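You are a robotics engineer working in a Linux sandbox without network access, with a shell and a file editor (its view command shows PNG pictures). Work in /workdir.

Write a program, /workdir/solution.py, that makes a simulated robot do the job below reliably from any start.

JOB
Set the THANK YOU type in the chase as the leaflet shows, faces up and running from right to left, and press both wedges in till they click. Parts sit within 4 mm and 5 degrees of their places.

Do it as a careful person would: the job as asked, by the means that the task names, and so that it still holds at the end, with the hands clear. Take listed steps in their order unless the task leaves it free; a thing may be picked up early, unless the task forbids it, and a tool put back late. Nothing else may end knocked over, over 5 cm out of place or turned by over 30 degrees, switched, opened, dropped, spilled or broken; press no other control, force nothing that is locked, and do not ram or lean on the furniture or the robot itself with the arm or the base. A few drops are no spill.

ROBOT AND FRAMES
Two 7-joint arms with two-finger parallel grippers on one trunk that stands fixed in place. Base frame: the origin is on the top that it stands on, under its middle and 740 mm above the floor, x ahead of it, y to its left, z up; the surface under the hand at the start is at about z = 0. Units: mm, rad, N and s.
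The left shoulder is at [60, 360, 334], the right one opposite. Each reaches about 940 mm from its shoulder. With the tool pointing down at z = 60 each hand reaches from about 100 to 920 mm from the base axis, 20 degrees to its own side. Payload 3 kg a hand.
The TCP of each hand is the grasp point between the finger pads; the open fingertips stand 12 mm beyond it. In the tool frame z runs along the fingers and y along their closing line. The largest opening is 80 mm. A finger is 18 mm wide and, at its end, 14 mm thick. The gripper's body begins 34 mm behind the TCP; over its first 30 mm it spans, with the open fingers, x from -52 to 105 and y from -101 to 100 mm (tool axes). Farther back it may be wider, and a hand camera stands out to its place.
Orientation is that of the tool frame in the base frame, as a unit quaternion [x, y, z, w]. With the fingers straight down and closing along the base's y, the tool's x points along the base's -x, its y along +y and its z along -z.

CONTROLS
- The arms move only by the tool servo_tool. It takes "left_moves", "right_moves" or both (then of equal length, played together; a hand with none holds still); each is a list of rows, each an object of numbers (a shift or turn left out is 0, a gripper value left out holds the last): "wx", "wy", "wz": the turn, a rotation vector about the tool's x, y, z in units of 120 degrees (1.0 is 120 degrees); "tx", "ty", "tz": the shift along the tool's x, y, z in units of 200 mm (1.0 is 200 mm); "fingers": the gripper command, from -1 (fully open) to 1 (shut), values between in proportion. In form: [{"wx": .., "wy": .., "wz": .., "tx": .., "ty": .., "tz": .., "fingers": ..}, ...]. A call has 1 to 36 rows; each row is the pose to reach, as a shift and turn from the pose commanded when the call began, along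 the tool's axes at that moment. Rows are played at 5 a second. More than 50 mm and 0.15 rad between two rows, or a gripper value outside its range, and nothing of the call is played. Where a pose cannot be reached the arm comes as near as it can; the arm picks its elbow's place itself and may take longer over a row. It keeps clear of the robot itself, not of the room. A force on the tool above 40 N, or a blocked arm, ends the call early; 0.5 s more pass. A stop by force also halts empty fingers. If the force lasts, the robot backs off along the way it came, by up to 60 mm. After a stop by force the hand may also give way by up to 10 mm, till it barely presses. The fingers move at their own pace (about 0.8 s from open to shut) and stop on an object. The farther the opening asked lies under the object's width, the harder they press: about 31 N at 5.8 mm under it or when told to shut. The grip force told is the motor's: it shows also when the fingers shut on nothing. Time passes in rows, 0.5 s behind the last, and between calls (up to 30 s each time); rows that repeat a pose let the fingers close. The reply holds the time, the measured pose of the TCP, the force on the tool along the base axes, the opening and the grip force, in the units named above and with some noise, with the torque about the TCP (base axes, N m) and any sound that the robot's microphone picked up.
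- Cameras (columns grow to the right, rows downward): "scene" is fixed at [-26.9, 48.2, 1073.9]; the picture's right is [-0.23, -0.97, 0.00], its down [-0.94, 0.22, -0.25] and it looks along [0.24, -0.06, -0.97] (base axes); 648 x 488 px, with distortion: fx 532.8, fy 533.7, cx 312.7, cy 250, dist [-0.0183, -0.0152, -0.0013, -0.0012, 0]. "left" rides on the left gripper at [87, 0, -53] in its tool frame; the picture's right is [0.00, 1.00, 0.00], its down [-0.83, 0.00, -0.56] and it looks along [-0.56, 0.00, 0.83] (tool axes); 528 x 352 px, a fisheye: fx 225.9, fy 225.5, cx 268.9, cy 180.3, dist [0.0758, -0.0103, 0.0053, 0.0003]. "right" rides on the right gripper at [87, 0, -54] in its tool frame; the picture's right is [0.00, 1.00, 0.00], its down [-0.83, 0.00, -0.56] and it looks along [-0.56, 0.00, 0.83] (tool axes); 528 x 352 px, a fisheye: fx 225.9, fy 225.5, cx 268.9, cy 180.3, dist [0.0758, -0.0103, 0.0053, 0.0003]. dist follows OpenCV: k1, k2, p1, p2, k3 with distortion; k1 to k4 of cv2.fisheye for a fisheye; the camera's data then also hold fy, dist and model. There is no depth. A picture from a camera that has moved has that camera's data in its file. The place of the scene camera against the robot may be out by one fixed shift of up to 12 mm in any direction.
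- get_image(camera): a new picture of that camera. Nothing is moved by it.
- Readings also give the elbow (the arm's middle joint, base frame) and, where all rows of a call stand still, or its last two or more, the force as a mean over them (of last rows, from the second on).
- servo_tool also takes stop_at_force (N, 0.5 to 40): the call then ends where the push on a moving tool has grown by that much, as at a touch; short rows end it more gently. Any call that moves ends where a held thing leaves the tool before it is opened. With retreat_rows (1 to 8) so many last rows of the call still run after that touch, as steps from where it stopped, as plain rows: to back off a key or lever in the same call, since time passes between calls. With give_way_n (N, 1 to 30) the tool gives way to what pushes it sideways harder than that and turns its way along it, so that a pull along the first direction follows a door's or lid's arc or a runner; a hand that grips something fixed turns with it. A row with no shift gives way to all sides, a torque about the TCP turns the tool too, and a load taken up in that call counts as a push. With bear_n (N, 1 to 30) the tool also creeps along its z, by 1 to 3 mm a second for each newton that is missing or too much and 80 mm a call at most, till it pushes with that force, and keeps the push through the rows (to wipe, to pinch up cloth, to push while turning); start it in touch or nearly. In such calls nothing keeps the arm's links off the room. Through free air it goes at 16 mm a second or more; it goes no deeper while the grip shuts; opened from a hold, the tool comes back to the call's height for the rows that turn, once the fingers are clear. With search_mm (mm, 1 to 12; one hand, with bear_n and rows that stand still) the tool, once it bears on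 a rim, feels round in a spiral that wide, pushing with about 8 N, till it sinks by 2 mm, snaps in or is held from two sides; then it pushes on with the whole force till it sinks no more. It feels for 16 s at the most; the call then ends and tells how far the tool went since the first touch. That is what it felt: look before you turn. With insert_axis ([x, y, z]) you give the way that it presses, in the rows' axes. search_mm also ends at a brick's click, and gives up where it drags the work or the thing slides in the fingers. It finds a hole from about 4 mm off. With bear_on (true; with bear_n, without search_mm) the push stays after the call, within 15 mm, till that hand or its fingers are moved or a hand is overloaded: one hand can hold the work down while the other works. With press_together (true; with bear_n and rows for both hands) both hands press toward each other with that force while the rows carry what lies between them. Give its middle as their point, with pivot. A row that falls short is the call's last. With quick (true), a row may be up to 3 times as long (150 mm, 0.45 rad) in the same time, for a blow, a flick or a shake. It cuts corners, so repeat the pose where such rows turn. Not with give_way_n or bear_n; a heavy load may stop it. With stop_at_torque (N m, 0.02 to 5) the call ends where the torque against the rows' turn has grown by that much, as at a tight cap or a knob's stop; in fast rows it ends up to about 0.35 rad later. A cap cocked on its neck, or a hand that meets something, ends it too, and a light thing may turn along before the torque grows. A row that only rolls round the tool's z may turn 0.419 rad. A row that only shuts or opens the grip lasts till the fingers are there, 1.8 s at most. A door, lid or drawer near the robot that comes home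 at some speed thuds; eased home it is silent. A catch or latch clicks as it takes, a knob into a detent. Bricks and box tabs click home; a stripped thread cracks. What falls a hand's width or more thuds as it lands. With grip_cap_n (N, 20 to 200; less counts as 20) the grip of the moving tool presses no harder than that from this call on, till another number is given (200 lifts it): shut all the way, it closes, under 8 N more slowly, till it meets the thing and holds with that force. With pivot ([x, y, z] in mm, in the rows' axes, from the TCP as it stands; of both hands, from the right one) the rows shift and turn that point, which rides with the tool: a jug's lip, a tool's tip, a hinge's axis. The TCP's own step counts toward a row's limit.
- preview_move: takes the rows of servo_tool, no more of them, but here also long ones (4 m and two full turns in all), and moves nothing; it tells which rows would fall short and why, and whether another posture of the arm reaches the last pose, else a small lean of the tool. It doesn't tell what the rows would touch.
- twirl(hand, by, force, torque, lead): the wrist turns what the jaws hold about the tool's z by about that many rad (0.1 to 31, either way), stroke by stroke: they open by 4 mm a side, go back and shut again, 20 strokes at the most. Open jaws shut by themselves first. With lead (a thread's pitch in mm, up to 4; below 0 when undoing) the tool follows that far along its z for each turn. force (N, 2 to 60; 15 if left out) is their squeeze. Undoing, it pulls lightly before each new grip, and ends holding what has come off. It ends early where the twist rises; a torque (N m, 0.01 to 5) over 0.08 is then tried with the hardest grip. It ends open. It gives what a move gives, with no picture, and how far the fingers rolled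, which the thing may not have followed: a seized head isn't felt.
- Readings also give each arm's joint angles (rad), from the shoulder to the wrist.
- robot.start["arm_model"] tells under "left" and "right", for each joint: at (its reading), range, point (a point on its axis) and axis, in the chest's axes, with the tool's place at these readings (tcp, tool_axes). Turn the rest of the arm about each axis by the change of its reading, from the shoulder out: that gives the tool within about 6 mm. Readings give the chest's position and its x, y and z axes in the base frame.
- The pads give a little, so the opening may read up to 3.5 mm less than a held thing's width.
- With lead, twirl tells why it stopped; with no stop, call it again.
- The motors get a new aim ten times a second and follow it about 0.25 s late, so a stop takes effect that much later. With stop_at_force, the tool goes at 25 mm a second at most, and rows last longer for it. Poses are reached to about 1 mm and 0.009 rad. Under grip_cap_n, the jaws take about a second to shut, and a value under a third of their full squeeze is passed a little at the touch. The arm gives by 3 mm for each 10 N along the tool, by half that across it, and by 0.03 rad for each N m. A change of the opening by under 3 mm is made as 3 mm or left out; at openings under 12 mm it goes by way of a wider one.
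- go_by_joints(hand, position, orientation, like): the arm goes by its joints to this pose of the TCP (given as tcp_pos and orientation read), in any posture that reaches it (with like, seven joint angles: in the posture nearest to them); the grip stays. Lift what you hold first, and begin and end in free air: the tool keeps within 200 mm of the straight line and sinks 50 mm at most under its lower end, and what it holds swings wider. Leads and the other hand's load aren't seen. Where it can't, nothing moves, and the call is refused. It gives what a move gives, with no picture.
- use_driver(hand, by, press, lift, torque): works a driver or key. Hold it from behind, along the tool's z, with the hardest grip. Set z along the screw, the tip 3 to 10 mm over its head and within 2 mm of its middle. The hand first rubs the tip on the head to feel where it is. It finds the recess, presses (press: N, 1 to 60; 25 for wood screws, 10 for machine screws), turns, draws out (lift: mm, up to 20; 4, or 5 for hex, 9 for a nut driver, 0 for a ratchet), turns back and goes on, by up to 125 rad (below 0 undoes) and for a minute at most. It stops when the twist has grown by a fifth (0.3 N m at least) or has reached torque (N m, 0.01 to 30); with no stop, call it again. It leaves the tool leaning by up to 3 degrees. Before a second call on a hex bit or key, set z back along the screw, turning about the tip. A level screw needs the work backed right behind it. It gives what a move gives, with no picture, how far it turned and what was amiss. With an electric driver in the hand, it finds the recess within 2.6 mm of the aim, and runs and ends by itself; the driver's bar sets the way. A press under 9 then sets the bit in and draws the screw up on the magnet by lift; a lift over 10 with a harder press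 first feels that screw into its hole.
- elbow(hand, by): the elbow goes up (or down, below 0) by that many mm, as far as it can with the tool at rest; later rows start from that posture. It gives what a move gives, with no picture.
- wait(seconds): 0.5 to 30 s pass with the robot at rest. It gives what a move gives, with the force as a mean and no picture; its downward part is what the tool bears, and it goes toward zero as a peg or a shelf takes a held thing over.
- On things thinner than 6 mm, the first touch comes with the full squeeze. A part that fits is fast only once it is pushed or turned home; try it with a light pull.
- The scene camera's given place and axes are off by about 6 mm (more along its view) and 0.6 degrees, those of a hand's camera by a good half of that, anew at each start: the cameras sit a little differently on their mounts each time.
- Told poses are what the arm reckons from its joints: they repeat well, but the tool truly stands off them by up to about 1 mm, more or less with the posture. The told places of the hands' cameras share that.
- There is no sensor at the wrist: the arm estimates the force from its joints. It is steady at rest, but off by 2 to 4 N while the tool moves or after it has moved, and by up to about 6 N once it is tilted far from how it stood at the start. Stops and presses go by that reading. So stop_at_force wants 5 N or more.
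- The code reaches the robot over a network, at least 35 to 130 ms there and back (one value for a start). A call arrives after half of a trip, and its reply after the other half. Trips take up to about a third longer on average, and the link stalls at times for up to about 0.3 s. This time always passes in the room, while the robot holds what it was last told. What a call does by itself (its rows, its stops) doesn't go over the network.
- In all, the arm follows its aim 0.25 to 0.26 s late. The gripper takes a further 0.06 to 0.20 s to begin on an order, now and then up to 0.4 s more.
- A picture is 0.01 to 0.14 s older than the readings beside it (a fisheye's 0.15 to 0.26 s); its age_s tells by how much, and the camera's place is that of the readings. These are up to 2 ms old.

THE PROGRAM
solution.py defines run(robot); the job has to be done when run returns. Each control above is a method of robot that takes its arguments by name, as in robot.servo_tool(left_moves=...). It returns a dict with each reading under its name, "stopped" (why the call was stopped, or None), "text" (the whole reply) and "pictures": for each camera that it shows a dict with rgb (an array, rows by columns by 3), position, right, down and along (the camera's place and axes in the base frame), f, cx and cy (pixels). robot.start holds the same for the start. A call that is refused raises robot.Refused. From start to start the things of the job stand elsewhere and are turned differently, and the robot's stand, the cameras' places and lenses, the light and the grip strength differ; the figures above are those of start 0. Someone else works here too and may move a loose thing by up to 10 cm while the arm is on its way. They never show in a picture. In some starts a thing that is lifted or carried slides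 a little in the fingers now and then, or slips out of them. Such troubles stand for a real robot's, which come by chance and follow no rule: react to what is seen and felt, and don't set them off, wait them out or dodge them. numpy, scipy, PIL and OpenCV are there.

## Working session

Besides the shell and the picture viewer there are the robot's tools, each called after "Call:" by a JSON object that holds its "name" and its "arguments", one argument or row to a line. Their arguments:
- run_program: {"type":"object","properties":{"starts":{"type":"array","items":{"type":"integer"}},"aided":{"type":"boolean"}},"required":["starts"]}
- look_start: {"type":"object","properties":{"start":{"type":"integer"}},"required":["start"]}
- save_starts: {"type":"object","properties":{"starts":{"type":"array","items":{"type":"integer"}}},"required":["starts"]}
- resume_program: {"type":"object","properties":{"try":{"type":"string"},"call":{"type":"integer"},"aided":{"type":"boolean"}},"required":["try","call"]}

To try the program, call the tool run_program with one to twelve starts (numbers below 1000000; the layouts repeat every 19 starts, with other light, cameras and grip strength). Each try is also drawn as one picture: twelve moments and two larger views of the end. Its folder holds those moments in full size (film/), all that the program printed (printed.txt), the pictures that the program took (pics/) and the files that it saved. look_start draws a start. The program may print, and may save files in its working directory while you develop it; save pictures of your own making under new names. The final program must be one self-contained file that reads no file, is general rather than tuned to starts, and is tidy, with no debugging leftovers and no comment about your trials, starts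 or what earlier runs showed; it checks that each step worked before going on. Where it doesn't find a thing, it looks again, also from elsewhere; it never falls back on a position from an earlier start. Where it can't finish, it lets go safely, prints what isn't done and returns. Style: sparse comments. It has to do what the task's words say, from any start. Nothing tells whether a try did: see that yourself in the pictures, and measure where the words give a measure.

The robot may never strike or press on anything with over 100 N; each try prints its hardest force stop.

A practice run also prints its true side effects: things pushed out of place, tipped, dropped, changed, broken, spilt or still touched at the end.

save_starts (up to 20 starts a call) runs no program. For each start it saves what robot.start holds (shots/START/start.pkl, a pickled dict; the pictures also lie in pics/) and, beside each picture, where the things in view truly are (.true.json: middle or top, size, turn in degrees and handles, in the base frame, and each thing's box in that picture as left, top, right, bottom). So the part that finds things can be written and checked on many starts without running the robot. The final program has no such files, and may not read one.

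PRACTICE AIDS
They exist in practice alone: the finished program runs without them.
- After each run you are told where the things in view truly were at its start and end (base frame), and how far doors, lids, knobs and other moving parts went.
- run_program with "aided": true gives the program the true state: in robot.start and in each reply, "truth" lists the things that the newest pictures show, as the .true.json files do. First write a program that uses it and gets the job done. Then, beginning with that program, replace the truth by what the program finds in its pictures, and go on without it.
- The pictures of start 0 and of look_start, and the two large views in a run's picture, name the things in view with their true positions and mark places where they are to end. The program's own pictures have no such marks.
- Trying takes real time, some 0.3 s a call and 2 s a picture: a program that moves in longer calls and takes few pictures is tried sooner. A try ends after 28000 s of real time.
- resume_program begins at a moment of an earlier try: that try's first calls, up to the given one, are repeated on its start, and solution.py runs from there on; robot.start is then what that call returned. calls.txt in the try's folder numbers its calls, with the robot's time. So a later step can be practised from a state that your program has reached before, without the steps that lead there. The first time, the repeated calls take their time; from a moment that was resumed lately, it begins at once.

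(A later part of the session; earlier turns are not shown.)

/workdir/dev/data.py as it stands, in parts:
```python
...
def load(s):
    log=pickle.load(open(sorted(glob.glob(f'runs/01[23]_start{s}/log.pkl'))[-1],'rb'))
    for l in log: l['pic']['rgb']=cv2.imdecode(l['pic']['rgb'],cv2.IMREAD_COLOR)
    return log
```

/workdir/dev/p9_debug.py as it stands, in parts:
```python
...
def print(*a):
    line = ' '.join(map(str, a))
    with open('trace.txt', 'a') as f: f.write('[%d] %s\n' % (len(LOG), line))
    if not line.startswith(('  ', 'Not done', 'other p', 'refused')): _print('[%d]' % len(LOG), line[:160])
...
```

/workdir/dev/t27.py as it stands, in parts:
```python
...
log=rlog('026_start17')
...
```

Call:
{"name": "run_program", "arguments": {
  "starts": [17,18,33,20,21,27,34,38,29,30,25,44],
  "aided": true
}}

```text
start 17: the program ran to its end; ended at 977 s after 460 calls; force stops 0; side effects: none; picture: runs/027_start17/film.png
truly, at the start (base frame, mm): letter t block middle [354.0, 261.0, 20.0], turned -91.0 degrees; letter h block middle [476.0, 122.0, 19.0], turned 22.0 degrees; letter a block middle [455.0, 351.0, 20.0], turned -139.0 degrees; letter n block middle [464.0, 211.0, 20.0], turned -93.0 degrees; letter k block middle [174.0, 275.0, 12.0], turned 119.0 degrees; spacer bar middle [406.0, -289.0, 16.0], turned -99.0 degrees; heart ornament middle [353.0, 195.0, 20.0], turned -91.0 degrees; letter y block middle [449.0, 266.0, 20.0], turned -39.0 degrees; letter o block middle [410.0, 72.0, 16.0], turned 20.0 degrees; letter u block middle [182.0, 183.0, 12.0], turned -116.0 degrees; flower ornament middle [277.0, 196.0, 20.0], turned -91.0 degrees; spacer bar middle [355.0, -320.0, 16.0], turned -90.0 degrees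; locking wedge middle [280.0, -227.0, 16.0], turned 68.0 degrees; locking wedge middle [297.0, -278.0, 16.0], turned -152.0 degrees; type leaflet middle [610.0, -70.0, 133.0], turned -90.0 degrees; type board middle [353.0, 227.0, 4.0], turned -91.0 degrees
truly, at the end (base frame, mm): letter t block middle [387.0, -134.0, 19.0], turned -90.0 degrees; letter h block middle [387.0, -103.0, 19.0], turned 90.0 degrees; letter a block middle [387.0, -71.0, 19.0], turned -90.0 degrees; letter n block middle [387.0, -40.0, 19.0], turned -90.0 degrees; letter k block middle [387.0, -9.0, 19.0], turned -90.0 degrees; spacer bar middle [358.0, -70.0, 15.0], turned 90.0 degrees; heart ornament middle [329.0, -129.0, 19.0], turned -90.0 degrees; letter y block middle [329.0, -96.0, 19.0], turned -90.0 degrees; letter o block middle [329.0, -68.0, 19.0], turned -90.0 degrees; letter u block middle [329.0, -42.0, 19.0], turned -90.0 degrees; flower ornament middle [329.0, -10.0, 19.0], turned -90.0 degrees; spacer bar middle [300.0, -70.0, 15.0], turned -90.0 degrees; locking wedge middle [281.0, -28.0, 24.0], turned 90.0 degrees; locking wedge middle [281.0, -112.0, 24.0], turned -90.0 degrees
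[76] Setback: the U slipped out
[92] Setback: the bar is not where it was
[96] Setback: the bar lies askew in the fingers
[128] end: seated 14 clicked 2 time 976 cpu 197

start 18: the program ran to its end; ended at 1038 s after 487 calls; force stops 0; side effects: none; picture: runs/027_start18/film.png
truly, at the start (base frame, mm): letter t block middle [376.0, 170.0, 20.0], turned -163.0 degrees; letter h block middle [224.0, 62.0, 20.0], turned -90.0 degrees; letter a block middle [431.0, 241.0, 17.0], turned -66.0 degrees; letter n block middle [401.0, 93.0, 20.0], turned 113.0 degrees; letter k block middle [134.0, 256.0, 12.0], turned 70.0 degrees; spacer bar middle [211.0, -336.0, 16.0], turned 80.0 degrees; heart ornament middle [300.0, 128.0, 20.0], turned -90.0 degrees; letter y block middle [436.0, 166.0, 16.0], turned 126.0 degrees; letter o block middle [340.0, 13.0, 17.0], turned 8.0 degrees; letter u block middle [224.0, 194.0, 20.0], turned -90.0 degrees; flower ornament middle [224.0, 128.0, 20.0], turned -90.0 degrees; spacer bar middle [365.0, -337.0, 16.0], turned 52.0 degrees; locking wedge middle [262.0, -423.0, 16.0], turned -1.0 degrees; locking wedge middle [228.0, -467.0, 16.0], turned 151.0 degrees; type leaflet middle [561.0, -165.0, 133.0], turned -91.0 degrees; type board middle [300.0, 160.0, 4.0], turned -90.0 degrees
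truly, at the end (base frame, mm): letter t block middle [337.0, -184.0, 19.0], turned -90.0 degrees; letter h block middle [337.0, -153.0, 19.0], turned -90.0 degrees; letter a block middle [337.0, -121.0, 19.0], turned -90.0 degrees; letter n block middle [337.0, -89.0, 19.0], turned -90.0 degrees; letter k block middle [337.0, -58.0, 19.0], turned -90.0 degrees; spacer bar middle [250.0, -120.0, 15.0], turned 90.0 degrees; heart ornament middle [279.0, -179.0, 19.0], turned -90.0 degrees; letter y block middle [279.0, -146.0, 19.0], turned -90.0 degrees; letter o block middle [279.0, -118.0, 19.0], turned 90.0 degrees; letter u block middle [279.0, -92.0, 19.0], turned -90.0 degrees; flower ornament middle [279.0, -59.0, 19.0], turned -90.0 degrees; spacer bar middle [308.0, -120.0, 15.0], turned -90.0 degrees; locking wedge middle [231.0, -162.0, 24.0], turned -90.0 degrees; locking wedge middle [231.0, -78.0, 24.0], turned 90.0 degrees; furniture board middle [300.0, -370.0, 4.0], turned -90.0 degrees
[56] Setback: the bar is not where it was
[127] end: seated 14 clicked 2 time 1038 cpu 229

start 33: the program ran to its end; ended at 1102 s after 531 calls; force stops 0; side effects: none; picture: runs/027_start33/film.png
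truly, at the start (base frame, mm): letter t block middle [300.0, 144.0, 20.0], turned -90.0 degrees; letter h block middle [224.0, 12.0, 20.0], turned -90.0 degrees; letter a block middle [369.0, 232.0, 20.0], turned 58.0 degrees; letter n block middle [434.0, 195.0, 16.0], turned -170.0 degrees; letter k block middle [131.0, 122.0, 12.0], turned -94.0 degrees; spacer bar middle [327.0, -527.0, 15.0], turned -64.0 degrees; heart ornament middle [300.0, 78.0, 20.0], turned -90.0 degrees; letter y block middle [396.0, 129.0, 20.0], turned -86.0 degrees; letter o block middle [417.0, 23.0, 20.0], turned -52.0 degrees; letter u block middle [126.0, 24.0, 12.0], turned -144.0 degrees; flower ornament middle [133.0, 183.0, 12.0], turned 85.0 degrees; spacer bar middle [244.0, -502.0, 16.0], turned -96.0 degrees; locking wedge middle [223.0, -355.0, 16.0], turned 56.0 degrees; locking wedge middle [190.0, -410.0, 12.0], turned -53.0 degrees; type leaflet middle [560.0, -170.0, 133.0], turned -90.0 degrees; type chase middle [290.0, -170.0, 10.0], turned -90.0 degrees
truly, at the end (base frame, mm): letter t block middle [337.0, -234.0, 19.0], turned -90.0 degrees; letter h block middle [337.0, -203.0, 19.0], turned -90.0 degrees; letter a block middle [337.0, -170.0, 19.0], turned -90.0 degrees; letter n block middle [337.0, -139.0, 19.0], turned -90.0 degrees; letter k block middle [337.0, -108.0, 19.0], turned -90.0 degrees; spacer bar middle [308.0, -171.0, 15.0], turned 90.0 degrees; heart ornament middle [279.0, -229.0, 19.0], turned -90.0 degrees; letter y block middle [279.0, -196.0, 19.0], turned -90.0 degrees; letter o block middle [279.0, -168.0, 19.0], turned -90.0 degrees; letter u block middle [279.0, -142.0, 19.0], turned -90.0 degrees; flower ornament middle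 [279.0, -110.0, 19.0], turned -90.0 degrees; spacer bar middle [250.0, -169.0, 15.0], turned 90.0 degrees; locking wedge middle [336.0, 188.0, 25.0], turned 180.0 degrees; locking wedge middle [121.0, -458.0, 8.0], turned -171.0 degrees; furniture board middle [300.0, -420.0, 4.0], turned -90.0 degrees
[27] Setback: no free way for the right arm
[27] Setback: no free way for the right arm
[31] no look from there: no free way for the right arm
[59] Setback: stopped (right hand): the held thing left the tool; the commanded pose is now the measured one
[114] Setback: stopped (right hand): the held thing left the tool; the commanded pose is now the measured one
[121] Setback: there is no way to take the wedge
[125] Setback: there is no way to take the wedge
[129] Setback: there is no way to take the wedge
[133] Setback: there is no way to take the wedge
[137] Setback: there is no way to take the wedge
[141] Setback: there is no way to take the wedge
[145] Setback: there is no way to take the wedge
[149] Setback: there is no way to take the wedge
[153] Setback: there is no way to take the wedge
[153] end: seated 12 clicked 0 time 1101 cpu 309

start 20: the program ran to its end; ended at 920 s after 466 calls; force stops 0; side effects: none; picture: runs/027_start20/film.png
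truly, at the start (base frame, mm): letter t block middle [479.0, 331.0, 20.0], turned -76.0 degrees; letter h block middle [462.0, 84.0, 20.0], turned -11.0 degrees; letter a block middle [425.0, 357.0, 16.0], turned 80.0 degrees; letter n block middle [434.0, 177.0, 20.0], turned -91.0 degrees; letter k block middle [265.0, 398.0, 12.0], turned -47.0 degrees; spacer bar middle [410.0, -320.0, 16.0], turned -90.0 degrees; heart ornament middle [358.0, 178.0, 20.0], turned -91.0 degrees; letter y block middle [473.0, 243.0, 20.0], turned 28.0 degrees; letter o block middle [300.0, 79.0, 20.0], turned 91.0 degrees; letter u block middle [196.0, 262.0, 12.0], turned 38.0 degrees; flower ornament middle [165.0, 146.0, 12.0], turned 96.0 degrees; spacer bar middle [371.0, -294.0, 16.0], turned -90.0 degrees; locking wedge middle [322.0, -243.0, 16.0], turned -171.0 degrees; locking wedge middle [256.0, -339.0, 16.0], turned -136.0 degrees; type leaflet middle [601.0, -85.0, 133.0], turned -92.0 degrees; type chase middle [340.0, -70.0, 10.0], turned -90.0 degrees
truly, at the end (base frame, mm): letter t block middle [388.0, -134.0, 19.0], turned -90.0 degrees; letter h block middle [388.0, -103.0, 19.0], turned -90.0 degrees; letter a block middle [388.0, -71.0, 19.0], turned -90.0 degrees; letter n block middle [387.0, -40.0, 19.0], turned -90.0 degrees; letter k block middle [387.0, -9.0, 19.0], turned -90.0 degrees; spacer bar middle [300.0, -70.0, 15.0], turned -90.0 degrees; heart ornament middle [330.0, -130.0, 19.0], turned -90.0 degrees; letter y block middle [330.0, -96.0, 19.0], turned -90.0 degrees; letter o block middle [330.0, -68.0, 19.0], turned 90.0 degrees; letter u block middle [329.0, -42.0, 19.0], turned -90.0 degrees; flower ornament middle [329.0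, -10.0, 19.0], turned -90.0 degrees; spacer bar middle [359.0, -70.0, 15.0], turned -90.0 degrees; locking wedge middle [282.0, -28.0, 24.0], turned 90.0 degrees; locking wedge middle [282.0, -112.0, 24.0], turned -89.0 degrees
[124] end: seated 14 clicked 2 time 919 cpu 134

start 21: the program ran to its end; ended at 968 s after 488 calls; force stops 0; side effects: none; picture: runs/027_start21/film.png
truly, at the start (base frame, mm): letter t block middle [350.0, 244.0, 20.0], turned -90.0 degrees; letter h block middle [274.0, 112.0, 20.0], turned -90.0 degrees; letter a block middle [418.0, 361.0, 16.0], turned 58.0 degrees; letter n block middle [434.0, 187.0, 20.0], turned 76.0 degrees; letter k block middle [190.0, 172.0, 12.0], turned 79.0 degrees; spacer bar middle [422.0, -315.0, 16.0], turned -100.0 degrees; heart ornament middle [485.0, 292.0, 16.0], turned 171.0 degrees; letter y block middle [428.0, 275.0, 20.0], turned -17.0 degrees; letter o block middle [417.0, 102.0, 20.0], turned -107.0 degrees; letter u block middle [184.0, 267.0, 12.0], turned -5.0 degrees; flower ornament middle [274.0, 178.0, 20.0], turned -90.0 degrees; spacer bar middle [345.0, -383.0, 16.0], turned -111.0 degrees; locking wedge middle [299.0, -230.0, 16.0], turned 154.0 degrees; locking wedge middle [239.0, -295.0, 12.0], turned 77.0 degrees; type leaflet middle [613.0, -150.0, 133.0], turned -90.0 degrees; type chase middle [340.0, -70.0, 10.0], turned -90.0 degrees
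truly, at the end (base frame, mm): letter t block middle [387.0, -134.0, 19.0], turned -90.0 degrees; letter h block middle [387.0, -103.0, 19.0], turned -90.0 degrees; letter a block middle [387.0, -71.0, 19.0], turned -90.0 degrees; letter n block middle [387.0, -40.0, 19.0], turned -90.0 degrees; letter k block middle [387.0, -8.0, 19.0], turned -90.0 degrees; spacer bar middle [358.0, -69.0, 15.0], turned 90.0 degrees; heart ornament middle [329.0, -129.0, 19.0], turned -90.0 degrees; letter y block middle [329.0, -96.0, 19.0], turned -90.0 degrees; letter o block middle [329.0, -68.0, 19.0], turned 90.0 degrees; letter u block middle [329.0, -42.0, 19.0], turned -90.0 degrees; flower ornament middle [329.0, -10.0, 19.0], turned -90.0 degrees; spacer bar middle [300.0, -69.0, 15.0], turned -90.0 degrees; locking wedge middle [281.0, -112.0, 24.0], turned 91.0 degrees; locking wedge middle [281.0, -28.0, 24.0], turned 90.0 degrees
[53] Setback: the K did not go down into its place
[62] Setback: the K did not go down into its place
[133] end: seated 14 clicked 2 time 967 cpu 99

start 27: the program ran to its end; ended at 817 s after 438 calls; force stops 0; side effects: none; picture: runs/027_start27/film.png
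truly, at the start (base frame, mm): letter t block middle [405.0, 149.0, 20.0], turned -174.0 degrees; letter h block middle [274.0, 12.0, 20.0], turned -90.0 degrees; letter a block middle [486.0, 114.0, 16.0], turned -142.0 degrees; letter n block middle [450.0, 49.0, 20.0], turned -109.0 degrees; letter k block middle [186.0, 231.0, 12.0], turned 169.0 degrees; spacer bar middle [255.0, -530.0, 14.0], turned 10.0 degrees; heart ornament middle [350.0, 78.0, 20.0], turned -90.0 degrees; letter y block middle [464.0, 253.0, 18.0], turned 125.0 degrees; letter o block middle [465.0, -36.0, 17.0], turned -26.0 degrees; letter u block middle [181.0, 99.0, 12.0], turned 35.0 degrees; flower ornament middle [274.0, 78.0, 20.0], turned -90.0 degrees; spacer bar middle [382.0, -400.0, 16.0], turned -127.0 degrees; locking wedge middle [292.0, -330.0, 16.0], turned 47.0 degrees; locking wedge middle [295.0, -465.0, 25.0], turned -90.0 degrees; type leaflet middle [602.0, -184.0, 133.0], turned -91.0 degrees; type chase middle [340.0, -170.0, 10.0], turned -90.0 degrees
truly, at the end (base frame, mm): letter t block middle [387.0, -234.0, 19.0], turned -90.0 degrees; letter h block middle [387.0, -203.0, 19.0], turned -90.0 degrees; letter a block middle [387.0, -171.0, 19.0], turned -90.0 degrees; letter n block middle [387.0, -140.0, 19.0], turned -90.0 degrees; letter k block middle [387.0, -109.0, 19.0], turned -90.0 degrees; spacer bar middle [300.0, -170.0, 15.0], turned 90.0 degrees; heart ornament middle [329.0, -229.0, 19.0], turned -90.0 degrees; letter y block middle [329.0, -196.0, 19.0], turned -90.0 degrees; letter o block middle [329.0, -168.0, 19.0], turned -90.0 degrees; letter u block middle [329.0, -142.0, 19.0], turned -90.0 degrees; flower ornament middle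 [329.0, -109.0, 19.0], turned -90.0 degrees; spacer bar middle [358.0, -170.0, 15.0], turned -90.0 degrees; locking wedge middle [281.0, -212.0, 24.0], turned -90.0 degrees; locking wedge middle [282.0, -128.0, 24.0], turned -90.0 degrees; furniture board middle [350.0, -420.0, 4.0], turned -90.0 degrees
[114] end: seated 14 clicked 2 time 816 cpu 89

start 34: the program crashed; ended at 1417 s after 673 calls; force stops 0; side effects: none; picture: runs/027_start34/film.png
truly, at the start (base frame, mm): letter t block middle [350.0, 244.0, 20.0], turned -90.0 degrees; letter h block middle [274.0, 112.0, 20.0], turned -90.0 degrees; letter a block middle [457.0, 318.0, 20.0], turned 92.0 degrees; letter n block middle [426.0, 178.0, 20.0], turned -90.0 degrees; letter k block middle [274.0, 310.0, 20.0], turned -90.0 degrees; spacer bar middle [452.0, -380.0, 14.0], turned 119.0 degrees; heart ornament middle [437.0, 256.0, 20.0], turned 110.0 degrees; letter y block middle [486.0, 164.0, 15.0], turned 176.0 degrees; letter o block middle [469.0, 51.0, 13.0], turned -94.0 degrees; letter u block middle [197.0, 243.0, 12.0], turned 159.0 degrees; flower ornament middle [274.0, 178.0, 20.0], turned -90.0 degrees; spacer bar middle [408.0, -230.0, 16.0], turned 25.0 degrees; locking wedge middle [244.0, -229.0, 13.0], turned 150.0 degrees; locking wedge middle [258.0, -403.0, 16.0], turned 25.0 degrees; type leaflet middle [618.0, -41.0, 133.0], turned -90.0 degrees; type board middle [350.0, 210.0, 4.0], turned -90.0 degrees
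truly, at the end (base frame, mm): letter u block middle [197.0, 243.0, 12.0], turned 159.0 degrees; flower ornament middle [274.0, 178.0, 20.0], turned -90.0 degrees; locking wedge middle [244.0, -229.0, 13.0], turned 150.0 degrees; type board middle [350.0, 210.0, 4.0], turned -90.0 degrees; type chase middle [340.0, -70.0, 10.0], turned -90.0 degrees
[56] Setback: there is no way to take the bar
[67] Setback: there is no way to take the bar
[78] Setback: there is no way to take the bar
[89] Setback: there is no way to take the bar
[100] Setback: there is no way to take the bar
[111] Setback: there is no way to take the bar
[134] Setback: the Y slipped out
[154] Setback: no free way for the right arm
[158] Setback: stopped (left hand): the held thing left the tool; the commanded pose is now the measured one
[190] Setback: stopped (left hand): the held thing left the tool; the commanded pose is now the measured one
[211] end: seated 9 clicked 0 time 1416 cpu 343
Traceback (most recent call last):
  File "solution.py", line 1685, in run
    job.run()
    ~~~~~~~^^
  File "solution.py", line 1655, in run
    if setbacks > 12 or not self.step():
                            ~~~~~~~~~^^
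  File "solution.py", line 1642, in step
    self.advance(min(set(range(len(SLOTS))) - self.seated))
    ~~~~~~~~~~~~^^^^^^^^^^^^^^^^^^^^^^^^^^^^^^^^^^^^^^^^^^^
  File "solution.py", line 1569, in advance
    part = self.inspect(min(strays, key=lambda p: p.pose.p @ (1, -0.2, -3))) if strays else self.fetch(SLOTS[index][0])
                                                                                            ~~~~~~~~~~^^^^^^^^^^^^^^^^^
  File "solution.py", line 1229, in fetch
    part = self.inspect(part)
  File "solution.py", line 1200, in inspect
    views += self.vantage(found or part, views, tried)
             ~~~~~~~~~~~~^^^^^^^^^^^^^^^^^^^^^^^^^^^^^
  File "solution.py", line 1194, in vantage
    return self.look_from([choice[:2]])
           ~~~~~~~~~~~~~~^^^^^^^^^^^^^^
  File "solution.py", line 1099, in look_from
    views.append(self.look())
                 ~~~~~~~~~^^
  File "solution.py", line 1080, in look
    record(self, view, reply)  # DEBUG
    ~~~~~~^^^^^^^^^^^^^^^^^^^
  File "solution.py", line 1701, in record
    if len(LOG) > 210: raise SystemError('too long')
                       ^^^^^^^^^^^^^^^^^^^^^^^^^^^^^
SystemError: too long

start 38: the program ran to its end; ended at 831 s after 425 calls; force stops 0; side effects: none; picture: runs/027_start38/film.png
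truly, at the start (base frame, mm): letter t block middle [369.0, 238.0, 20.0], turned -92.0 degrees; letter h block middle [290.0, 108.0, 20.0], turned -92.0 degrees; letter a block middle [468.0, 343.0, 18.0], turned -20.0 degrees; letter n block middle [443.0, 170.0, 20.0], turned -92.0 degrees; letter k block middle [295.0, 306.0, 20.0], turned -92.0 degrees; spacer bar middle [359.0, -284.0, 16.0], turned 18.0 degrees; heart ornament middle [368.0, 172.0, 20.0], turned -92.0 degrees; letter y block middle [478.0, 260.0, 20.0], turned -17.0 degrees; letter o block middle [473.0, 96.0, 20.0], turned 30.0 degrees; letter u block middle [191.0, 258.0, 12.0], turned -37.0 degrees; flower ornament middle [174.0, 134.0, 12.0], turned 60.0 degrees; spacer bar middle [253.0, -394.0, 16.0], turned -94.0 degrees; locking wedge middle [296.0, -363.0, 16.0], turned 15.0 degrees; locking wedge middle [308.0, -399.0, 16.0], turned -163.0 degrees; type leaflet middle [611.0, -92.0, 133.0], turned -89.0 degrees; type chase middle [340.0, -70.0, 10.0], turned -90.0 degrees
truly, at the end (base frame, mm): letter t block middle [387.0, -134.0, 19.0], turned -90.0 degrees; letter h block middle [387.0, -103.0, 19.0], turned -90.0 degrees; letter a block middle [387.0, -71.0, 19.0], turned -90.0 degrees; letter n block middle [387.0, -40.0, 19.0], turned -90.0 degrees; letter k block middle [387.0, -8.0, 19.0], turned -90.0 degrees; spacer bar middle [358.0, -69.0, 15.0], turned -90.0 degrees; heart ornament middle [329.0, -129.0, 19.0], turned -90.0 degrees; letter y block middle [329.0, -96.0, 19.0], turned -90.0 degrees; letter o block middle [329.0, -68.0, 19.0], turned -90.0 degrees; letter u block middle [329.0, -42.0, 19.0], turned -90.0 degrees; flower ornament middle [329.0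, -11.0, 19.0], turned -90.0 degrees; spacer bar middle [300.0, -70.0, 15.0], turned 90.0 degrees; locking wedge middle [282.0, -112.0, 24.0], turned 90.0 degrees; locking wedge middle [282.0, -28.0, 24.0], turned -90.0 degrees; furniture board middle [343.0, -362.0, 4.0], turned -87.0 degrees
[111] end: seated 14 clicked 2 time 830 cpu 90

start 29: the program ran to its end; ended at 1302 s after 641 calls; force stops 0; side effects: none; picture: runs/027_start29/film.png
truly, at the start (base frame, mm): letter t block middle [488.0, 181.0, 15.0], turned 14.0 degrees; letter h block middle [417.0, 46.0, 20.0], turned -45.0 degrees; letter a block middle [460.0, 249.0, 20.0], turned 13.0 degrees; letter n block middle [426.0, 128.0, 20.0], turned -90.0 degrees; letter k block middle [194.0, 342.0, 12.0], turned 68.0 degrees; spacer bar middle [436.0, -373.0, 14.0], turned 77.0 degrees; heart ornament middle [350.0, 128.0, 20.0], turned -90.0 degrees; letter y block middle [426.0, 194.0, 20.0], turned -90.0 degrees; letter o block middle [350.0, 62.0, 20.0], turned -90.0 degrees; letter u block middle [168.0, 86.0, 12.0], turned -162.0 degrees; flower ornament middle [191.0, 209.0, 12.0], turned 14.0 degrees; spacer bar middle [334.0, -366.0, 16.0], turned -79.0 degrees; locking wedge middle [247.0, -257.0, 12.0], turned 125.0 degrees; locking wedge middle [272.0, -392.0, 16.0], turned -177.0 degrees; type leaflet middle [591.0, -210.0, 133.0], turned -87.0 degrees; type chase middle [340.0, -120.0, 10.0], turned -90.0 degrees
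truly, at the end (base frame, mm): letter t block middle [387.0, -184.0, 19.0], turned -90.0 degrees; letter h block middle [387.0, -153.0, 19.0], turned -90.0 degrees; letter a block middle [387.0, -121.0, 19.0], turned -90.0 degrees; letter n block middle [387.0, -90.0, 19.0], turned -90.0 degrees; letter k block middle [387.0, -58.0, 19.0], turned -90.0 degrees; spacer bar middle [299.0, -120.0, 15.0], turned -89.0 degrees; heart ornament middle [329.0, -179.0, 19.0], turned -90.0 degrees; letter y block middle [329.0, -146.0, 19.0], turned -90.0 degrees; letter o block middle [329.0, -118.0, 19.0], turned -90.0 degrees; letter u block middle [329.0, -92.0, 19.0], turned -90.0 degrees; flower ornament middle [329.0, -61.0, 19.0], turned -90.0 degrees; spacer bar middle [358.0, -120.0, 15.0], turned -90.0 degrees; locking wedge middle [281.0, -162.0, 24.0], turned 90.0 degrees; locking wedge middle [281.0, -78.0, 24.0], turned 90.0 degrees; furniture board middle [329.0, -367.0, 4.0], turned -79.0 degrees
[94] Setback: stopped (left hand): the held thing left the tool; the commanded pose is now the measured one
[116] Setback: stopped (left hand): the held thing left the tool; the commanded pose is now the measured one
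[126] Setback: stopped (right hand): the held thing left the tool; the commanded pose is now the measured one
[168] end: seated 14 clicked 2 time 1301 cpu 191

start 30: the program ran to its end; ended at 1043 s after 495 calls; force stops 0; side effects: none; picture: runs/027_start30/film.png
truly, at the start (base frame, mm): letter t block middle [484.0, 373.0, 16.0], turned -177.0 degrees; letter h block middle [390.0, 166.0, 18.0], turned -67.0 degrees; letter a block middle [426.0, 410.0, 20.0], turned -90.0 degrees; letter n block middle [475.0, 304.0, 19.0], turned -72.0 degrees; letter k block middle [184.0, 378.0, 12.0], turned 19.0 degrees; spacer bar middle [453.0, -285.0, 13.0], turned -83.0 degrees; heart ornament middle [350.0, 278.0, 20.0], turned -90.0 degrees; letter y block middle [359.0, 465.0, 15.0], turned 109.0 degrees; letter o block middle [458.0, 208.0, 20.0], turned 95.0 degrees; letter u block middle [180.0, 284.0, 12.0], turned -104.0 degrees; flower ornament middle [182.0, 465.0, 12.0], turned 62.0 degrees; spacer bar middle [365.0, -295.0, 16.0], turned -86.0 degrees; locking wedge middle [246.0, -111.0, 13.0], turned 156.0 degrees; locking wedge middle [297.0, -287.0, 16.0], turned -29.0 degrees; type leaflet middle [610.0, 30.0, 133.0], turned -90.0 degrees; type board middle [350.0, 310.0, 4.0], turned -90.0 degrees
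truly, at the end (base frame, mm): letter t block middle [387.0, -34.0, 19.0], turned -90.0 degrees; letter h block middle [387.0, -3.0, 19.0], turned -90.0 degrees; letter a block middle [387.0, 29.0, 19.0], turned -90.0 degrees; letter n block middle [387.0, 60.0, 19.0], turned -90.0 degrees; letter k block middle [387.0, 91.0, 19.0], turned -90.0 degrees; spacer bar middle [300.0, 30.0, 15.0], turned -90.0 degrees; heart ornament middle [329.0, -29.0, 19.0], turned -90.0 degrees; letter y block middle [329.0, 4.0, 19.0], turned -90.0 degrees; letter o block middle [329.0, 32.0, 19.0], turned 90.0 degrees; letter u block middle [329.0, 58.0, 19.0], turned -90.0 degrees; flower ornament middle [329.0, 90.0, 19.0], turned 90.0 degrees; spacer bar middle [358.0, 30.0, 15.0], turned -90.0 degrees; locking wedge middle [282.0, -12.0, 24.0], turned 90.0 degrees; locking wedge middle [282.0, 72.0, 24.0], turned 90.0 degrees
[126] end: seated 14 clicked 2 time 1043 cpu 132

start 25: the program ran to its end; ended at 1051 s after 532 calls; force stops 0; side effects: none; picture: runs/027_start25/film.png
truly, at the start (base frame, mm): letter t block middle [356.0, 236.0, 20.0], turned -92.0 degrees; letter h block middle [276.0, 107.0, 20.0], turned -92.0 degrees; letter a block middle [462.0, 295.0, 20.0], turned -178.0 degrees; letter n block middle [430.0, 168.0, 20.0], turned -92.0 degrees; letter k block middle [196.0, 305.0, 12.0], turned 16.0 degrees; spacer bar middle [417.0, -194.0, 9.0], turned 177.0 degrees; heart ornament middle [354.0, 170.0, 20.0], turned -92.0 degrees; letter y block middle [470.0, 255.0, 20.0], turned 94.0 degrees; letter o block middle [422.0, 109.0, 20.0], turned 46.0 degrees; letter u block middle [280.0, 239.0, 20.0], turned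 -92.0 degrees; flower ornament middle [186.0, 195.0, 12.0], turned 167.0 degrees; spacer bar middle [351.0, -331.0, 16.0], turned 100.0 degrees; locking wedge middle [241.0, -232.0, 12.0], turned -5.0 degrees; locking wedge middle [262.0, -335.0, 16.0], turned 18.0 degrees; type leaflet middle [613.0, -151.0, 133.0], turned -91.0 degrees; type board middle [355.0, 202.0, 4.0], turned -92.0 degrees
truly, at the end (base frame, mm): letter t block middle [387.0, -134.0, 19.0], turned -90.0 degrees; letter h block middle [387.0, -103.0, 19.0], turned -90.0 degrees; letter a block middle [387.0, -71.0, 19.0], turned -90.0 degrees; letter n block middle [387.0, -40.0, 19.0], turned -90.0 degrees; letter k block middle [387.0, -8.0, 19.0], turned -90.0 degrees; spacer bar middle [358.0, -70.0, 15.0], turned 90.0 degrees; heart ornament middle [329.0, -129.0, 19.0], turned -90.0 degrees; letter y block middle [329.0, -96.0, 19.0], turned -90.0 degrees; letter o block middle [329.0, -68.0, 19.0], turned -90.0 degrees; letter u block middle [329.0, -42.0, 19.0], turned -90.0 degrees; flower ornament middle [329.0, -9.0, 19.0], turned -90.0 degrees; spacer bar middle [299.0, -70.0, 15.0], turned 90.0 degrees; locking wedge middle [281.0, -112.0, 24.0], turned 90.0 degrees; locking wedge middle [281.0, -28.0, 24.0], turned 90.0 degrees
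[28] Setback: the T did not go down into its place
[119] Setback: the wedge slipped out
[144] end: seated 14 clicked 2 time 1051 cpu 134

start 44: the program ran to its end; ended at 963 s after 485 calls; force stops 0; side effects: none; picture: runs/027_start44/film.png
truly, at the start (base frame, mm): letter t block middle [356.0, 236.0, 20.0], turned -92.0 degrees; letter h block middle [276.0, 107.0, 20.0], turned -92.0 degrees; letter a block middle [462.0, 295.0, 20.0], turned -178.0 degrees; letter n block middle [430.0, 168.0, 20.0], turned -92.0 degrees; letter k block middle [196.0, 305.0, 12.0], turned 16.0 degrees; spacer bar middle [417.0, -194.0, 9.0], turned 177.0 degrees; heart ornament middle [354.0, 170.0, 20.0], turned -92.0 degrees; letter y block middle [470.0, 255.0, 20.0], turned 94.0 degrees; letter o block middle [422.0, 109.0, 20.0], turned 46.0 degrees; letter u block middle [280.0, 239.0, 20.0], turned -92.0 degrees; flower ornament middle [186.0, 195.0, 12.0], turned 167.0 degrees; spacer bar middle [351.0, -331.0, 16.0], turned 100.0 degrees; locking wedge middle [241.0, -232.0, 12.0], turned -5.0 degrees; locking wedge middle [262.0, -335.0, 16.0], turned 18.0 degrees; type leaflet middle [613.0, -151.0, 133.0], turned -91.0 degrees; type chase middle [340.0, -70.0, 10.0], turned -90.0 degrees
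truly, at the end (base frame, mm): letter t block middle [387.0, -134.0, 19.0], turned -90.0 degrees; letter h block middle [387.0, -103.0, 19.0], turned -90.0 degrees; letter a block middle [387.0, -70.0, 19.0], turned -90.0 degrees; letter n block middle [387.0, -40.0, 19.0], turned -90.0 degrees; letter k block middle [387.0, -8.0, 19.0], turned -90.0 degrees; spacer bar middle [358.0, -70.0, 15.0], turned 90.0 degrees; heart ornament middle [329.0, -129.0, 19.0], turned -90.0 degrees; letter y block middle [329.0, -96.0, 19.0], turned -90.0 degrees; letter o block middle [329.0, -68.0, 19.0], turned -90.0 degrees; letter u block middle [329.0, -42.0, 19.0], turned -90.0 degrees; flower ornament middle [329.0, -10.0, 19.0], turned -90.0 degrees; spacer bar middle [300.0, -69.0, 15.0], turned 90.0 degrees; locking wedge middle [282.0, -112.0, 24.0], turned -90.0 degrees; locking wedge middle [282.0, -28.0, 24.0], turned 90.0 degrees
[125] end: seated 14 clicked 2 time 962 cpu 99
```

```bash
cd /workdir; grep -v "chase \[" runs/027_start33/trace.txt | grep -v "sits\|pre-grasp\|in hand" | cut -c1-190 | awk '{n=substr($1,2)+0} (n>=22&&n<=32)||(n>=108&&n<=126)'
```

```text
[24]   survey [] heart(300,77) wedge(222,-355) wedge(189,-410) flower(133,181) bar(326,-526) O(431,196) bar(243,-502) Y(396,129) O(416,23) T(300,143) A(369,232) U(127,21) K(130,120) H(226,11
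[26]     seen T [299.6 144.2  20.2] yaw -89 tilt 0 0.83 0.66 rival 0.51 2 | true letter t block [-0.4  0.2  0.2] yaw -90 tilt 0
[26]     T set 2.0 
[27] refused right [ 1.1  0.4  0.   2.2 -0.1  0.5 -0.4] [ 1.8 -0.5 -1.7  2.9 -1.2  0.6 -0.3] [299.2 144.1  84.1] [ 338. -233.   84.] it found no way there; nothing moved
[27] refused right [ 1.4 -0.2 -0.7  2.5 -0.7  0.7 -0.4] [ 1.8 -0.5 -1.7  2.9 -1.2  0.6 -0.3] [460.5 -98.1 244.3] [ 338. -233.   84.] it found no way there; nothing moved
[27] refused right [ 1.4 -0.2 -0.7  2.5 -0.7  0.7 -0.4] [ 1.8 -0.4 -1.6  2.9 -1.1  0.4 -0.4] [460.5 -98.1 244.3] [ 338. -233.   84.] it found no way there; nothing moved
[27] refused right [ 1.4 -0.4 -1.   2.7 -0.8  0.8 -0.4] [ 1.8 -0.4 -1.6  2.9 -1.1  0.4 -0.4] [ 432.7 -186.9  214.3] [ 338. -233.   84.] it found no way there; nothing moved
[27] Setback: no free way for the right arm
[27] refused right [ 0.2 -0.1  0.6  2.2 -1.1  0.3 -1.1] [-1.   0.7  2.   2.9 -1.   0.8 -1.2] [443.1 118.5 411.7] [162. -74. 154.] it found no way there; nothing moved
[27] refused right [-0.1 -0.2  0.9  2.2 -1.4 -0.  -0.9] [-0.6  0.7  1.5  2.9 -1.4  0.7 -1. ] [428.5 138.5 462.4] [162. -74.  84.] it found no way there; nothing moved
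[27] Setback: no free way for the right arm
[28]       put down [-0.3 -0.1  0.4] None
[31] no look from there: no free way for the right arm
[31]   audit [] heart(299,78) wedge(222,-355) wedge(189,-410) flower(133,181) bar(326,-526) O(431,196) bar(243,-502) Y(396,129) O(416,23) A(369,232) U(127,21) K(130,120) H(226,11) T(299,144)
[108]     seen wedge [ 223.1 -355.2   16. ] yaw -123 tilt 90 0.96 0.88 rival 0.92 2 | true locking wedge [ 0.1 -0.2  0. ] yaw 56 tilt 90
[108]     wedge set 14.0 move
[110]       put down [0.2 0.2 0.5] None
[112]     seen wedge [ 190.1 -409.8   10.4] yaw 126 tilt 95 0.97 0.79 rival 0.96 2 | true locking wedge [ 0.1  0.2 -1.6] yaw -53 tilt 95
[113]     seen wedge [ 190.5 -410.3   10.7] yaw 126 tilt 95 0.97 0.82 rival 0.93 3 | true locking wedge [ 0.5 -0.3 -1.3] yaw -53 tilt 95
[113]     wedge set 14.0 move
[114] other posture [-0.3 -0.1 -0.1  2.8 -0.1  1.1 -0.1] [ 0.4 -0.2 -0.1  2.6 -0.6  1.3 -0.5]
[114] Setback: stopped (right hand): the held thing left the tool; the commanded pose is now the measured one
[119]     seen wedge [ 121.  -457.1    8. ] yaw -170 tilt 90 0.97 0.86 rival 0.97 2 | true locking wedge [ 0.   0.9 -0. ] yaw -171 tilt 90
[120]     seen wedge [ 121.1 -457.2    8. ] yaw -170 tilt 90 0.95 0.84 rival 0.97 3 | true locking wedge [ 0.1  0.8 -0. ] yaw -171 tilt 90
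[121]     seen wedge [ 121.  -457.1    8. ] yaw -170 tilt 90 0.96 0.84 rival 0.99 4 | true locking wedge [-0.   0.9  0. ] yaw -171 tilt 90
[121]     wedge set 14.0 
[121] Setback: there is no way to take the wedge
[123]     seen wedge [ 120.9 -457.1    8. ] yaw -170 tilt 90 0.98 0.90 rival 0.99 2 | true locking wedge [-0.1  0.9 -0. ] yaw -171 tilt 90
[124]     seen wedge [ 121.  -457.3    8. ] yaw 9 tilt 90 0.95 0.85 rival 0.99 3 | true locking wedge [-0.   0.7 -0. ] yaw -171 tilt 90
[125]     seen wedge [ 121.  -457.3    7.8] yaw 9 tilt 90 0.96 0.86 rival 0.99 4 | true locking wedge [ 0.   0.7 -0.2] yaw -171 tilt 90
[125]     wedge set 14.0 
[125] Setback: there is no way to take the wedge
```

```bash
cd /workdir && grep -v "chase \[" runs/027_start34/trace.txt | grep -v "sits\|pre-grasp\|in hand" | cut -c1-200 | awk '{n=substr($1,2)+0} (n==22)||(n>=46&&n<=68)||(n>=108)'
```

```text
[46]     seen K [274.2 310.4  19.6] yaw -90 tilt 0 0.76 0.65 rival 0.28 2 | true letter k block [ 0.2  0.4 -0.4] yaw -90 tilt 0
[46]     K set 1.9 
[48]       seat [-0.2  0.1 -0.3] None [-1.9  1.  -0.5]
[51]     seen bar [ 407.8 -229.4   15.3] yaw 24 tilt 0 0.97 0.86 rival 0.73 2 | true spacer bar [-0.2  0.6 -0.7] yaw 25 tilt 0
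[51]     bar set 9.0 
[56] Setback: there is no way to take the bar
[60]   audit [0, 1, 2, 3, 4] heart(436,256) wedge(243,-228) flower(274,178) wedge(258,-402) O(469,52) bar(452,-379) U(196,241) Y(487,165) bar(407,-229) bar(451,-378) bar(411,-210)
[62]     seen bar [ 407.9 -229.7   15.5] yaw 24 tilt 0 0.97 0.86 rival 0.72 2 | true spacer bar [-0.1  0.3 -0.5] yaw 25 tilt 0
[62]     bar set 9.0 
[67] Setback: there is no way to take the bar
[111] Setback: there is no way to take the bar
[115]   audit [0, 1, 2, 3, 4] heart(436,256) wedge(244,-228) flower(274,178) wedge(258,-402) O(469,52) bar(452,-378) U(196,241) Y(487,165) bar(408,-229) bar(451,-378) bar(411,-212)
[117]     seen bar [ 408.  -229.5   15.5] yaw 24 tilt 0 0.97 0.86 rival 0.71 2 | true spacer bar [-0.   0.5 -0.5] yaw 25 tilt 0
[117]     bar set 9.0 
[119]     seen bar [ 408.  -229.5   15.5] yaw 24 tilt 0 0.97 0.86 rival 0.71 2 | true spacer bar [-0.   0.5 -0.5] yaw 25 tilt 0
[121]       put down [ 0.1 -0.3  1. ] None
[123]     seen bar [ 149.7 -166.1    6.8] yaw 45 tilt 0 1.00 0.95 rival 0.47 2 | true spacer bar [ 0.7  0.9 -1.2] yaw -135 tilt 0
[123]     bar set 0.5 
[125]       seat [-0.7  0.8 -0.1] None [-3.3  2.6 -1.5]
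[128]     seen heart [437.6 256.3  19.5] yaw 110 tilt 0 0.79 0.78 rival 0.41 2 | true heart ornament [ 0.6  0.3 -0.5] yaw 110 tilt 0
[128]     heart set 0.7 
[130]       seat [-0.4  0.2 -0.2] None [-1.9 -0.2 -0.4]
[133]     seen Y [486.7 164.7  15.3] yaw 177 tilt 19 0.86 0.59 rival 0.71 2 | true letter y block [0.7 0.7 0.3] yaw 176 tilt 18
[133]     Y set 3.1 
[134] Setback: the Y slipped out
[139]     seen Y [486.9 164.6  14.6] yaw 177 tilt 19 0.79 0.61 rival 0.63 2 | true letter y block [-0.1  0.6 -0.4] yaw 177 tilt 17
[139]     Y set 6.1 move
[141]       put down [0.  0.5 0.1] None
[143]     seen Y [ 180.7 -164.    11.5] yaw 90 tilt 0 0.79 0.59 rival 0.71 2 | true letter y block [ 0.7  0.  -0.5] yaw 90 tilt 0
[143]     Y set 0.0 
[145]       seat [-0.4 -0.3 -0.1] None [-0.5  0.7 -1.4]
[148]     seen O [469.7  50.3   8.7] yaw 86 tilt 173 0.89 0.46  2 | true letter o block [ 0.7 -0.7 -4.3] yaw -94 tilt 90
[148]     O set 14.0 move
[150]       put down [-0.2 -0.1 -0.1] stopped in row 18 (left hand): the force on the tool changed by as much as was asked; the commanded pose now lies on the row's line, as far along as the tool got
[152]     seen T [441.8 282.7  26.9] yaw 52 tilt 93 0.94 0.63 rival 0.82 2 | true letter o block [-0.2 -0.3 -1.1] yaw -134 tilt 90
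[152] refused right [ 0.  -0.5 -0.5  2.1 -0.3  1.5 -0.4] [ 1.3  0.8 -0.3  1.1 -0.   1.2  1.8] [ 385.  -614.   473.6] [427. 294. 226.] it found no way there; nothing moved
[153]     seen O [441.9 282.8  27.3] yaw 46 tilt 90 0.94 0.70 rival 0.72 3 | true letter o block [-0.1 -0.2 -0.7] yaw -134 tilt 90
[153]     O set 14.0 move
[154] refused right [ 1.5  1.3 -1.   0.6  0.2  1.7  1.8] [0.3 0.6 0.9 2.  1.2 0.1 1.2] [421.4 302.2 229.4] [404. 238. 211.] it found no way there; nothing moved
[154] refused right [ 1.5  1.3 -1.   0.6  0.2  1.7  1.8] [0.9 0.8 0.2 1.2 1.7 0.7 1.1] [421.5 302.2 229.4] [398. 433. 303.] it found no way there; nothing moved
[154] Setback: no free way for the right arm
[155]       put down [ 0.1  0.1 -0.2] None
[157]     seen O [213.9  58.3  20.2] yaw -135 tilt 90 0.78 0.74  2 | true letter o block [-0.1  0.3  0.2] yaw 45 tilt 90
[157]     O set 14.0 move
[158] other posture [ 1.1  0.2  0.1  2.5  0.9  0.8 -0.6] [1.1 0.3 0.  2.5 1.6 0.8 0.5]
[158] Setback: stopped (left hand): the held thing left the tool; the commanded pose is now the measured one
[163]     seen U [196.6 243.3  11.5] yaw 158 tilt 0 0.74 0.72 rival 0.52 2 | true letter u block [-0.4  0.3 -0.5] yaw 159 tilt 0
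[177]   survey [0, 1, 2, 3, 4, 5, 6, 7] U(132,-251) wedge(244,-228) flower(274,177) wedge(257,-402) bar(452,-379) U(197,242)
[179]     seen U [197.  242.8  11.5] yaw 159 tilt 0 0.76 0.70 rival 0.51 2 | true letter u block [-0.  -0.2 -0.5] yaw 159 tilt 0
[181]     seen U [ 133.7 -251.2   13.5] yaw -28 tilt 89 0.70 0.49  2 | true letter o block [0.7 0.8 0.5] yaw -22 tilt 90
[181]     U set 14.0 move
[183]       put down [-0.7 -0.5 -0.4] None
[185]     seen U [430.2 217.5  21. ] yaw 13 tilt 87 0.65 0.53  2 | true letter o block [-0.8  0.5  0. ] yaw -88 tilt 90
[185]     U set 14.0 move
[187]       put down [-0.2 -0.7  2. ] stopped in row 17 (right hand): the force on the tool changed by as much as was asked; the commanded pose now lies on the row's line, as far along as the tool got
[189]     seen O [431.2 217.8  19.7] yaw 44 tilt 0 0.76 0.74 rival 0.61 2 | true letter o block [ 0.2  0.8 -0.3] yaw -136 tilt 0
[189]     O set 0.6 
[190] other posture [ 0.7  0.2  0.   2.5 -0.   0.4  0.2] [ 1.   0.3 -0.   2.4  0.   0.4 -0.6]
[190] Setback: stopped (left hand): the held thing left the tool; the commanded pose is now the measured one
[197]   audit [0, 1, 2, 3, 4, 5, 6, 7] wedge(244,-228) flower(272,177) wedge(257,-402) bar(452,-379) U(196,242) O(423,61)
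[199]     seen O [423.   61.1  12.8] yaw 15 tilt 90 0.80 0.66  2 | true letter o block [-0.   0.1 -0.2] yaw 96 tilt 90
[199]     O set 14.0 move
[201]       put down [0.1 0.1 0.8] None
[203]     seen O [ 180.9 -165.4   13. ] yaw 70 tilt 89 0.57 0.65 rival 0.52 2 | true letter o block [0.9 0.6 0. ] yaw -90 tilt 90
[203]     O set 14.0 move
[205]       put down [-0.4  0.3  1. ] None
[207]     seen O [431.9 218.4  19.6] yaw 0 tilt 0 0.79 0.72 rival 0.56 2 | true letter o block [-0.1  0.4 -0.4] yaw -180 tilt 0
[207]     O set 0.6 
[209]       seat [-1.   0.5 -0.6] None [-2.9 -0.1 -2.3]
[211] end: seated 9 clicked 0 time 1416 cpu 343
```

```bash
cd /workdir && grep -h "refused" runs/02[3567]*/trace.txt | sed 's/it found no way there; nothing moved/NW/' | awk '{ $1=""; $2=""; print}' | sed 's/\] \[/|/g' | awk -F'|' '{print substr($1,1,6), $2, "|", $4}' | sort | uniq -c | sort -k2,2 | cut -c1-110; python3 - <<'EOF'
import pickle,glob,numpy as np
np.set_printoptions(precision=1,suppress=True,linewidth=200)
Q=[(l['side'],l['q'],l['tool'][0]) for f in glob.glob('/workdir/runs/02[57]*/log.pkl') for l in pickle.load(open(f,'rb'))]
q=np.array([x[1] for x in Q]); print(len(q)); print(np.percentile(q,[0,0.5,5,50,95,99.5,100],axis=0))
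for lo in (2.7,2.8,2.85,2.9): print(lo,(q[:,3]>lo).sum(),((q[:,3]>lo)&(np.abs(q[:,2])>1.2)).sum())
EOF
```

```text
      1   left  1.1 0.6 0.1 1.8 0.2 1.3 -2.8 |  201. -174. 129.] NW
      1   left  1.4 -0. -0.8 2.3 1.5 0.5 0.7 | 528. -11. 317.] NW
      1   left -0. 0.9 1.2 2.3 0.7 0.3 1.  |  213. -195. 139.] NW
      1   left -0.4 0.8 1.5 2.5 0.4 0.3 1.4 |  179. -139. 214.] NW
      1   left 0.7 0.2 0.4 2.4 1.5 0.8 0.7 |  179. -147. 154.] NW
      1   left 0.7 0.3 0.5 2.4 1.5 0.7 0.6 |  179. -154. 134.] NW
      1   left 0.8 0.5 0.4 2.3 1.5 0.7 0.5 |  179. -147. 84.] NW
      1   left 1. 0.3 0.1 2.4 1.6 0.9 0.6 |  179. -153. 138.] NW
      1   left 1. 0.4 0.1 2.3 1.6 0.9 0.5 |  179. -153. 88.] NW
      1   left 1.1 0.4 0.1 2.3 1.6 0.8 0.5 |  179. -147. 84.] NW
      1   left 1.1 0.4 0.1 2.3 1.6 0.9 0.5 |  179. -153. 88.] NW
      2   left -0.4 0.6 1.3 2.8 -1.2 0.4 -0.5 | 132. 29. 85.] NW
      4   left -0.4 0.6 1.3 2.8 -1.2 0.3 -0.5 | 132. 29. 85.] NW
      1   righ  0. -0.5 -0.5 2.1 -0.3 1.5 -0.4 |  386. -614. 474.] NW
      1   righ  0.3 -0.1 0.5 2.9 -0.5 -0.4 -0.7 | 308. 16. 211.] NW
      1   righ  0.9 -0.2 -0. 2.7 1.2 1. 0.7 | 212. 8. 211.] NW
      1   righ  1. -0.1 0.2 2.6 -0. -0.4 -1.3 | 282. 163. 361.] NW
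      1   righ  1.1 0.3 0. 2.2 -1.4 0.8 -1.  | 399. 134. 207.] NW
      1   righ  1.1 0.4 0. 2.1 -1.5 0.9 -0.7 | 385. 144. 134.] NW
      1   righ  1.3 0.8 -0.3 1.1 -0. 1.2 1.8 | 427. 294. 226.] NW
      1   righ  2.1 -0.6 -1.6 2.9 -1.3 0.6 -3.  |  251. -145. 81.] NW
      1   righ -0.6 0.7 1.5 2.9 -1.4 0.7 -1.  | 162. -74. 84.] NW
      1   righ -0.8 0. 1.1 2.9 -0.7 -0.1 -2.9 |  398. -167. 123.] NW
      1   righ -1. 0.7 2. 2.9 -1. 0.8 -1.2 | 162. -74. 154.] NW
      1   righ 0.3 0.6 0.9 2. 1.2 0.1 1.2 | 404. 238. 211.] NW
      1   righ 0.9 0.8 0.2 1.2 1.7 0.7 1.1 | 398. 433. 303.] NW
      2   righ  1.8 -0.4 -1.6 2.9 -1.1 0.4 -0.4 |  338. -233. 84.] NW
      2   righ  1.8 -0.5 -1.7 2.9 -1.2 0.6 -0.3 |  338. -233. 84.] NW
      2   righ  2.1 -0.5 -1.6 2.9 -1.3 0.5 -3.  |  251. -145. 81.] NW
3288
[[-1.6 -0.6 -1.1  0.6 -1.7 -0.4 -3.5]
 [-0.8 -0.4 -0.6  0.8 -1.2 -0.2 -3.4]
 [-0.4 -0.3 -0.1  1.3 -0.7  0.2 -3.3]
 [ 0.8  0.3  0.   2.4 -0.   0.6 -0.4]
 [ 1.3  0.9  0.7  2.9  0.4  1.1  1.3]
 [ 1.6  1.2  1.2  3.   1.5  1.3  1.8]
 [ 2.1  1.5  1.9  3.   1.6  2.   2. ]]
2.7 774 8
2.8 491 5
2.85 292 5
2.9 152 4
```

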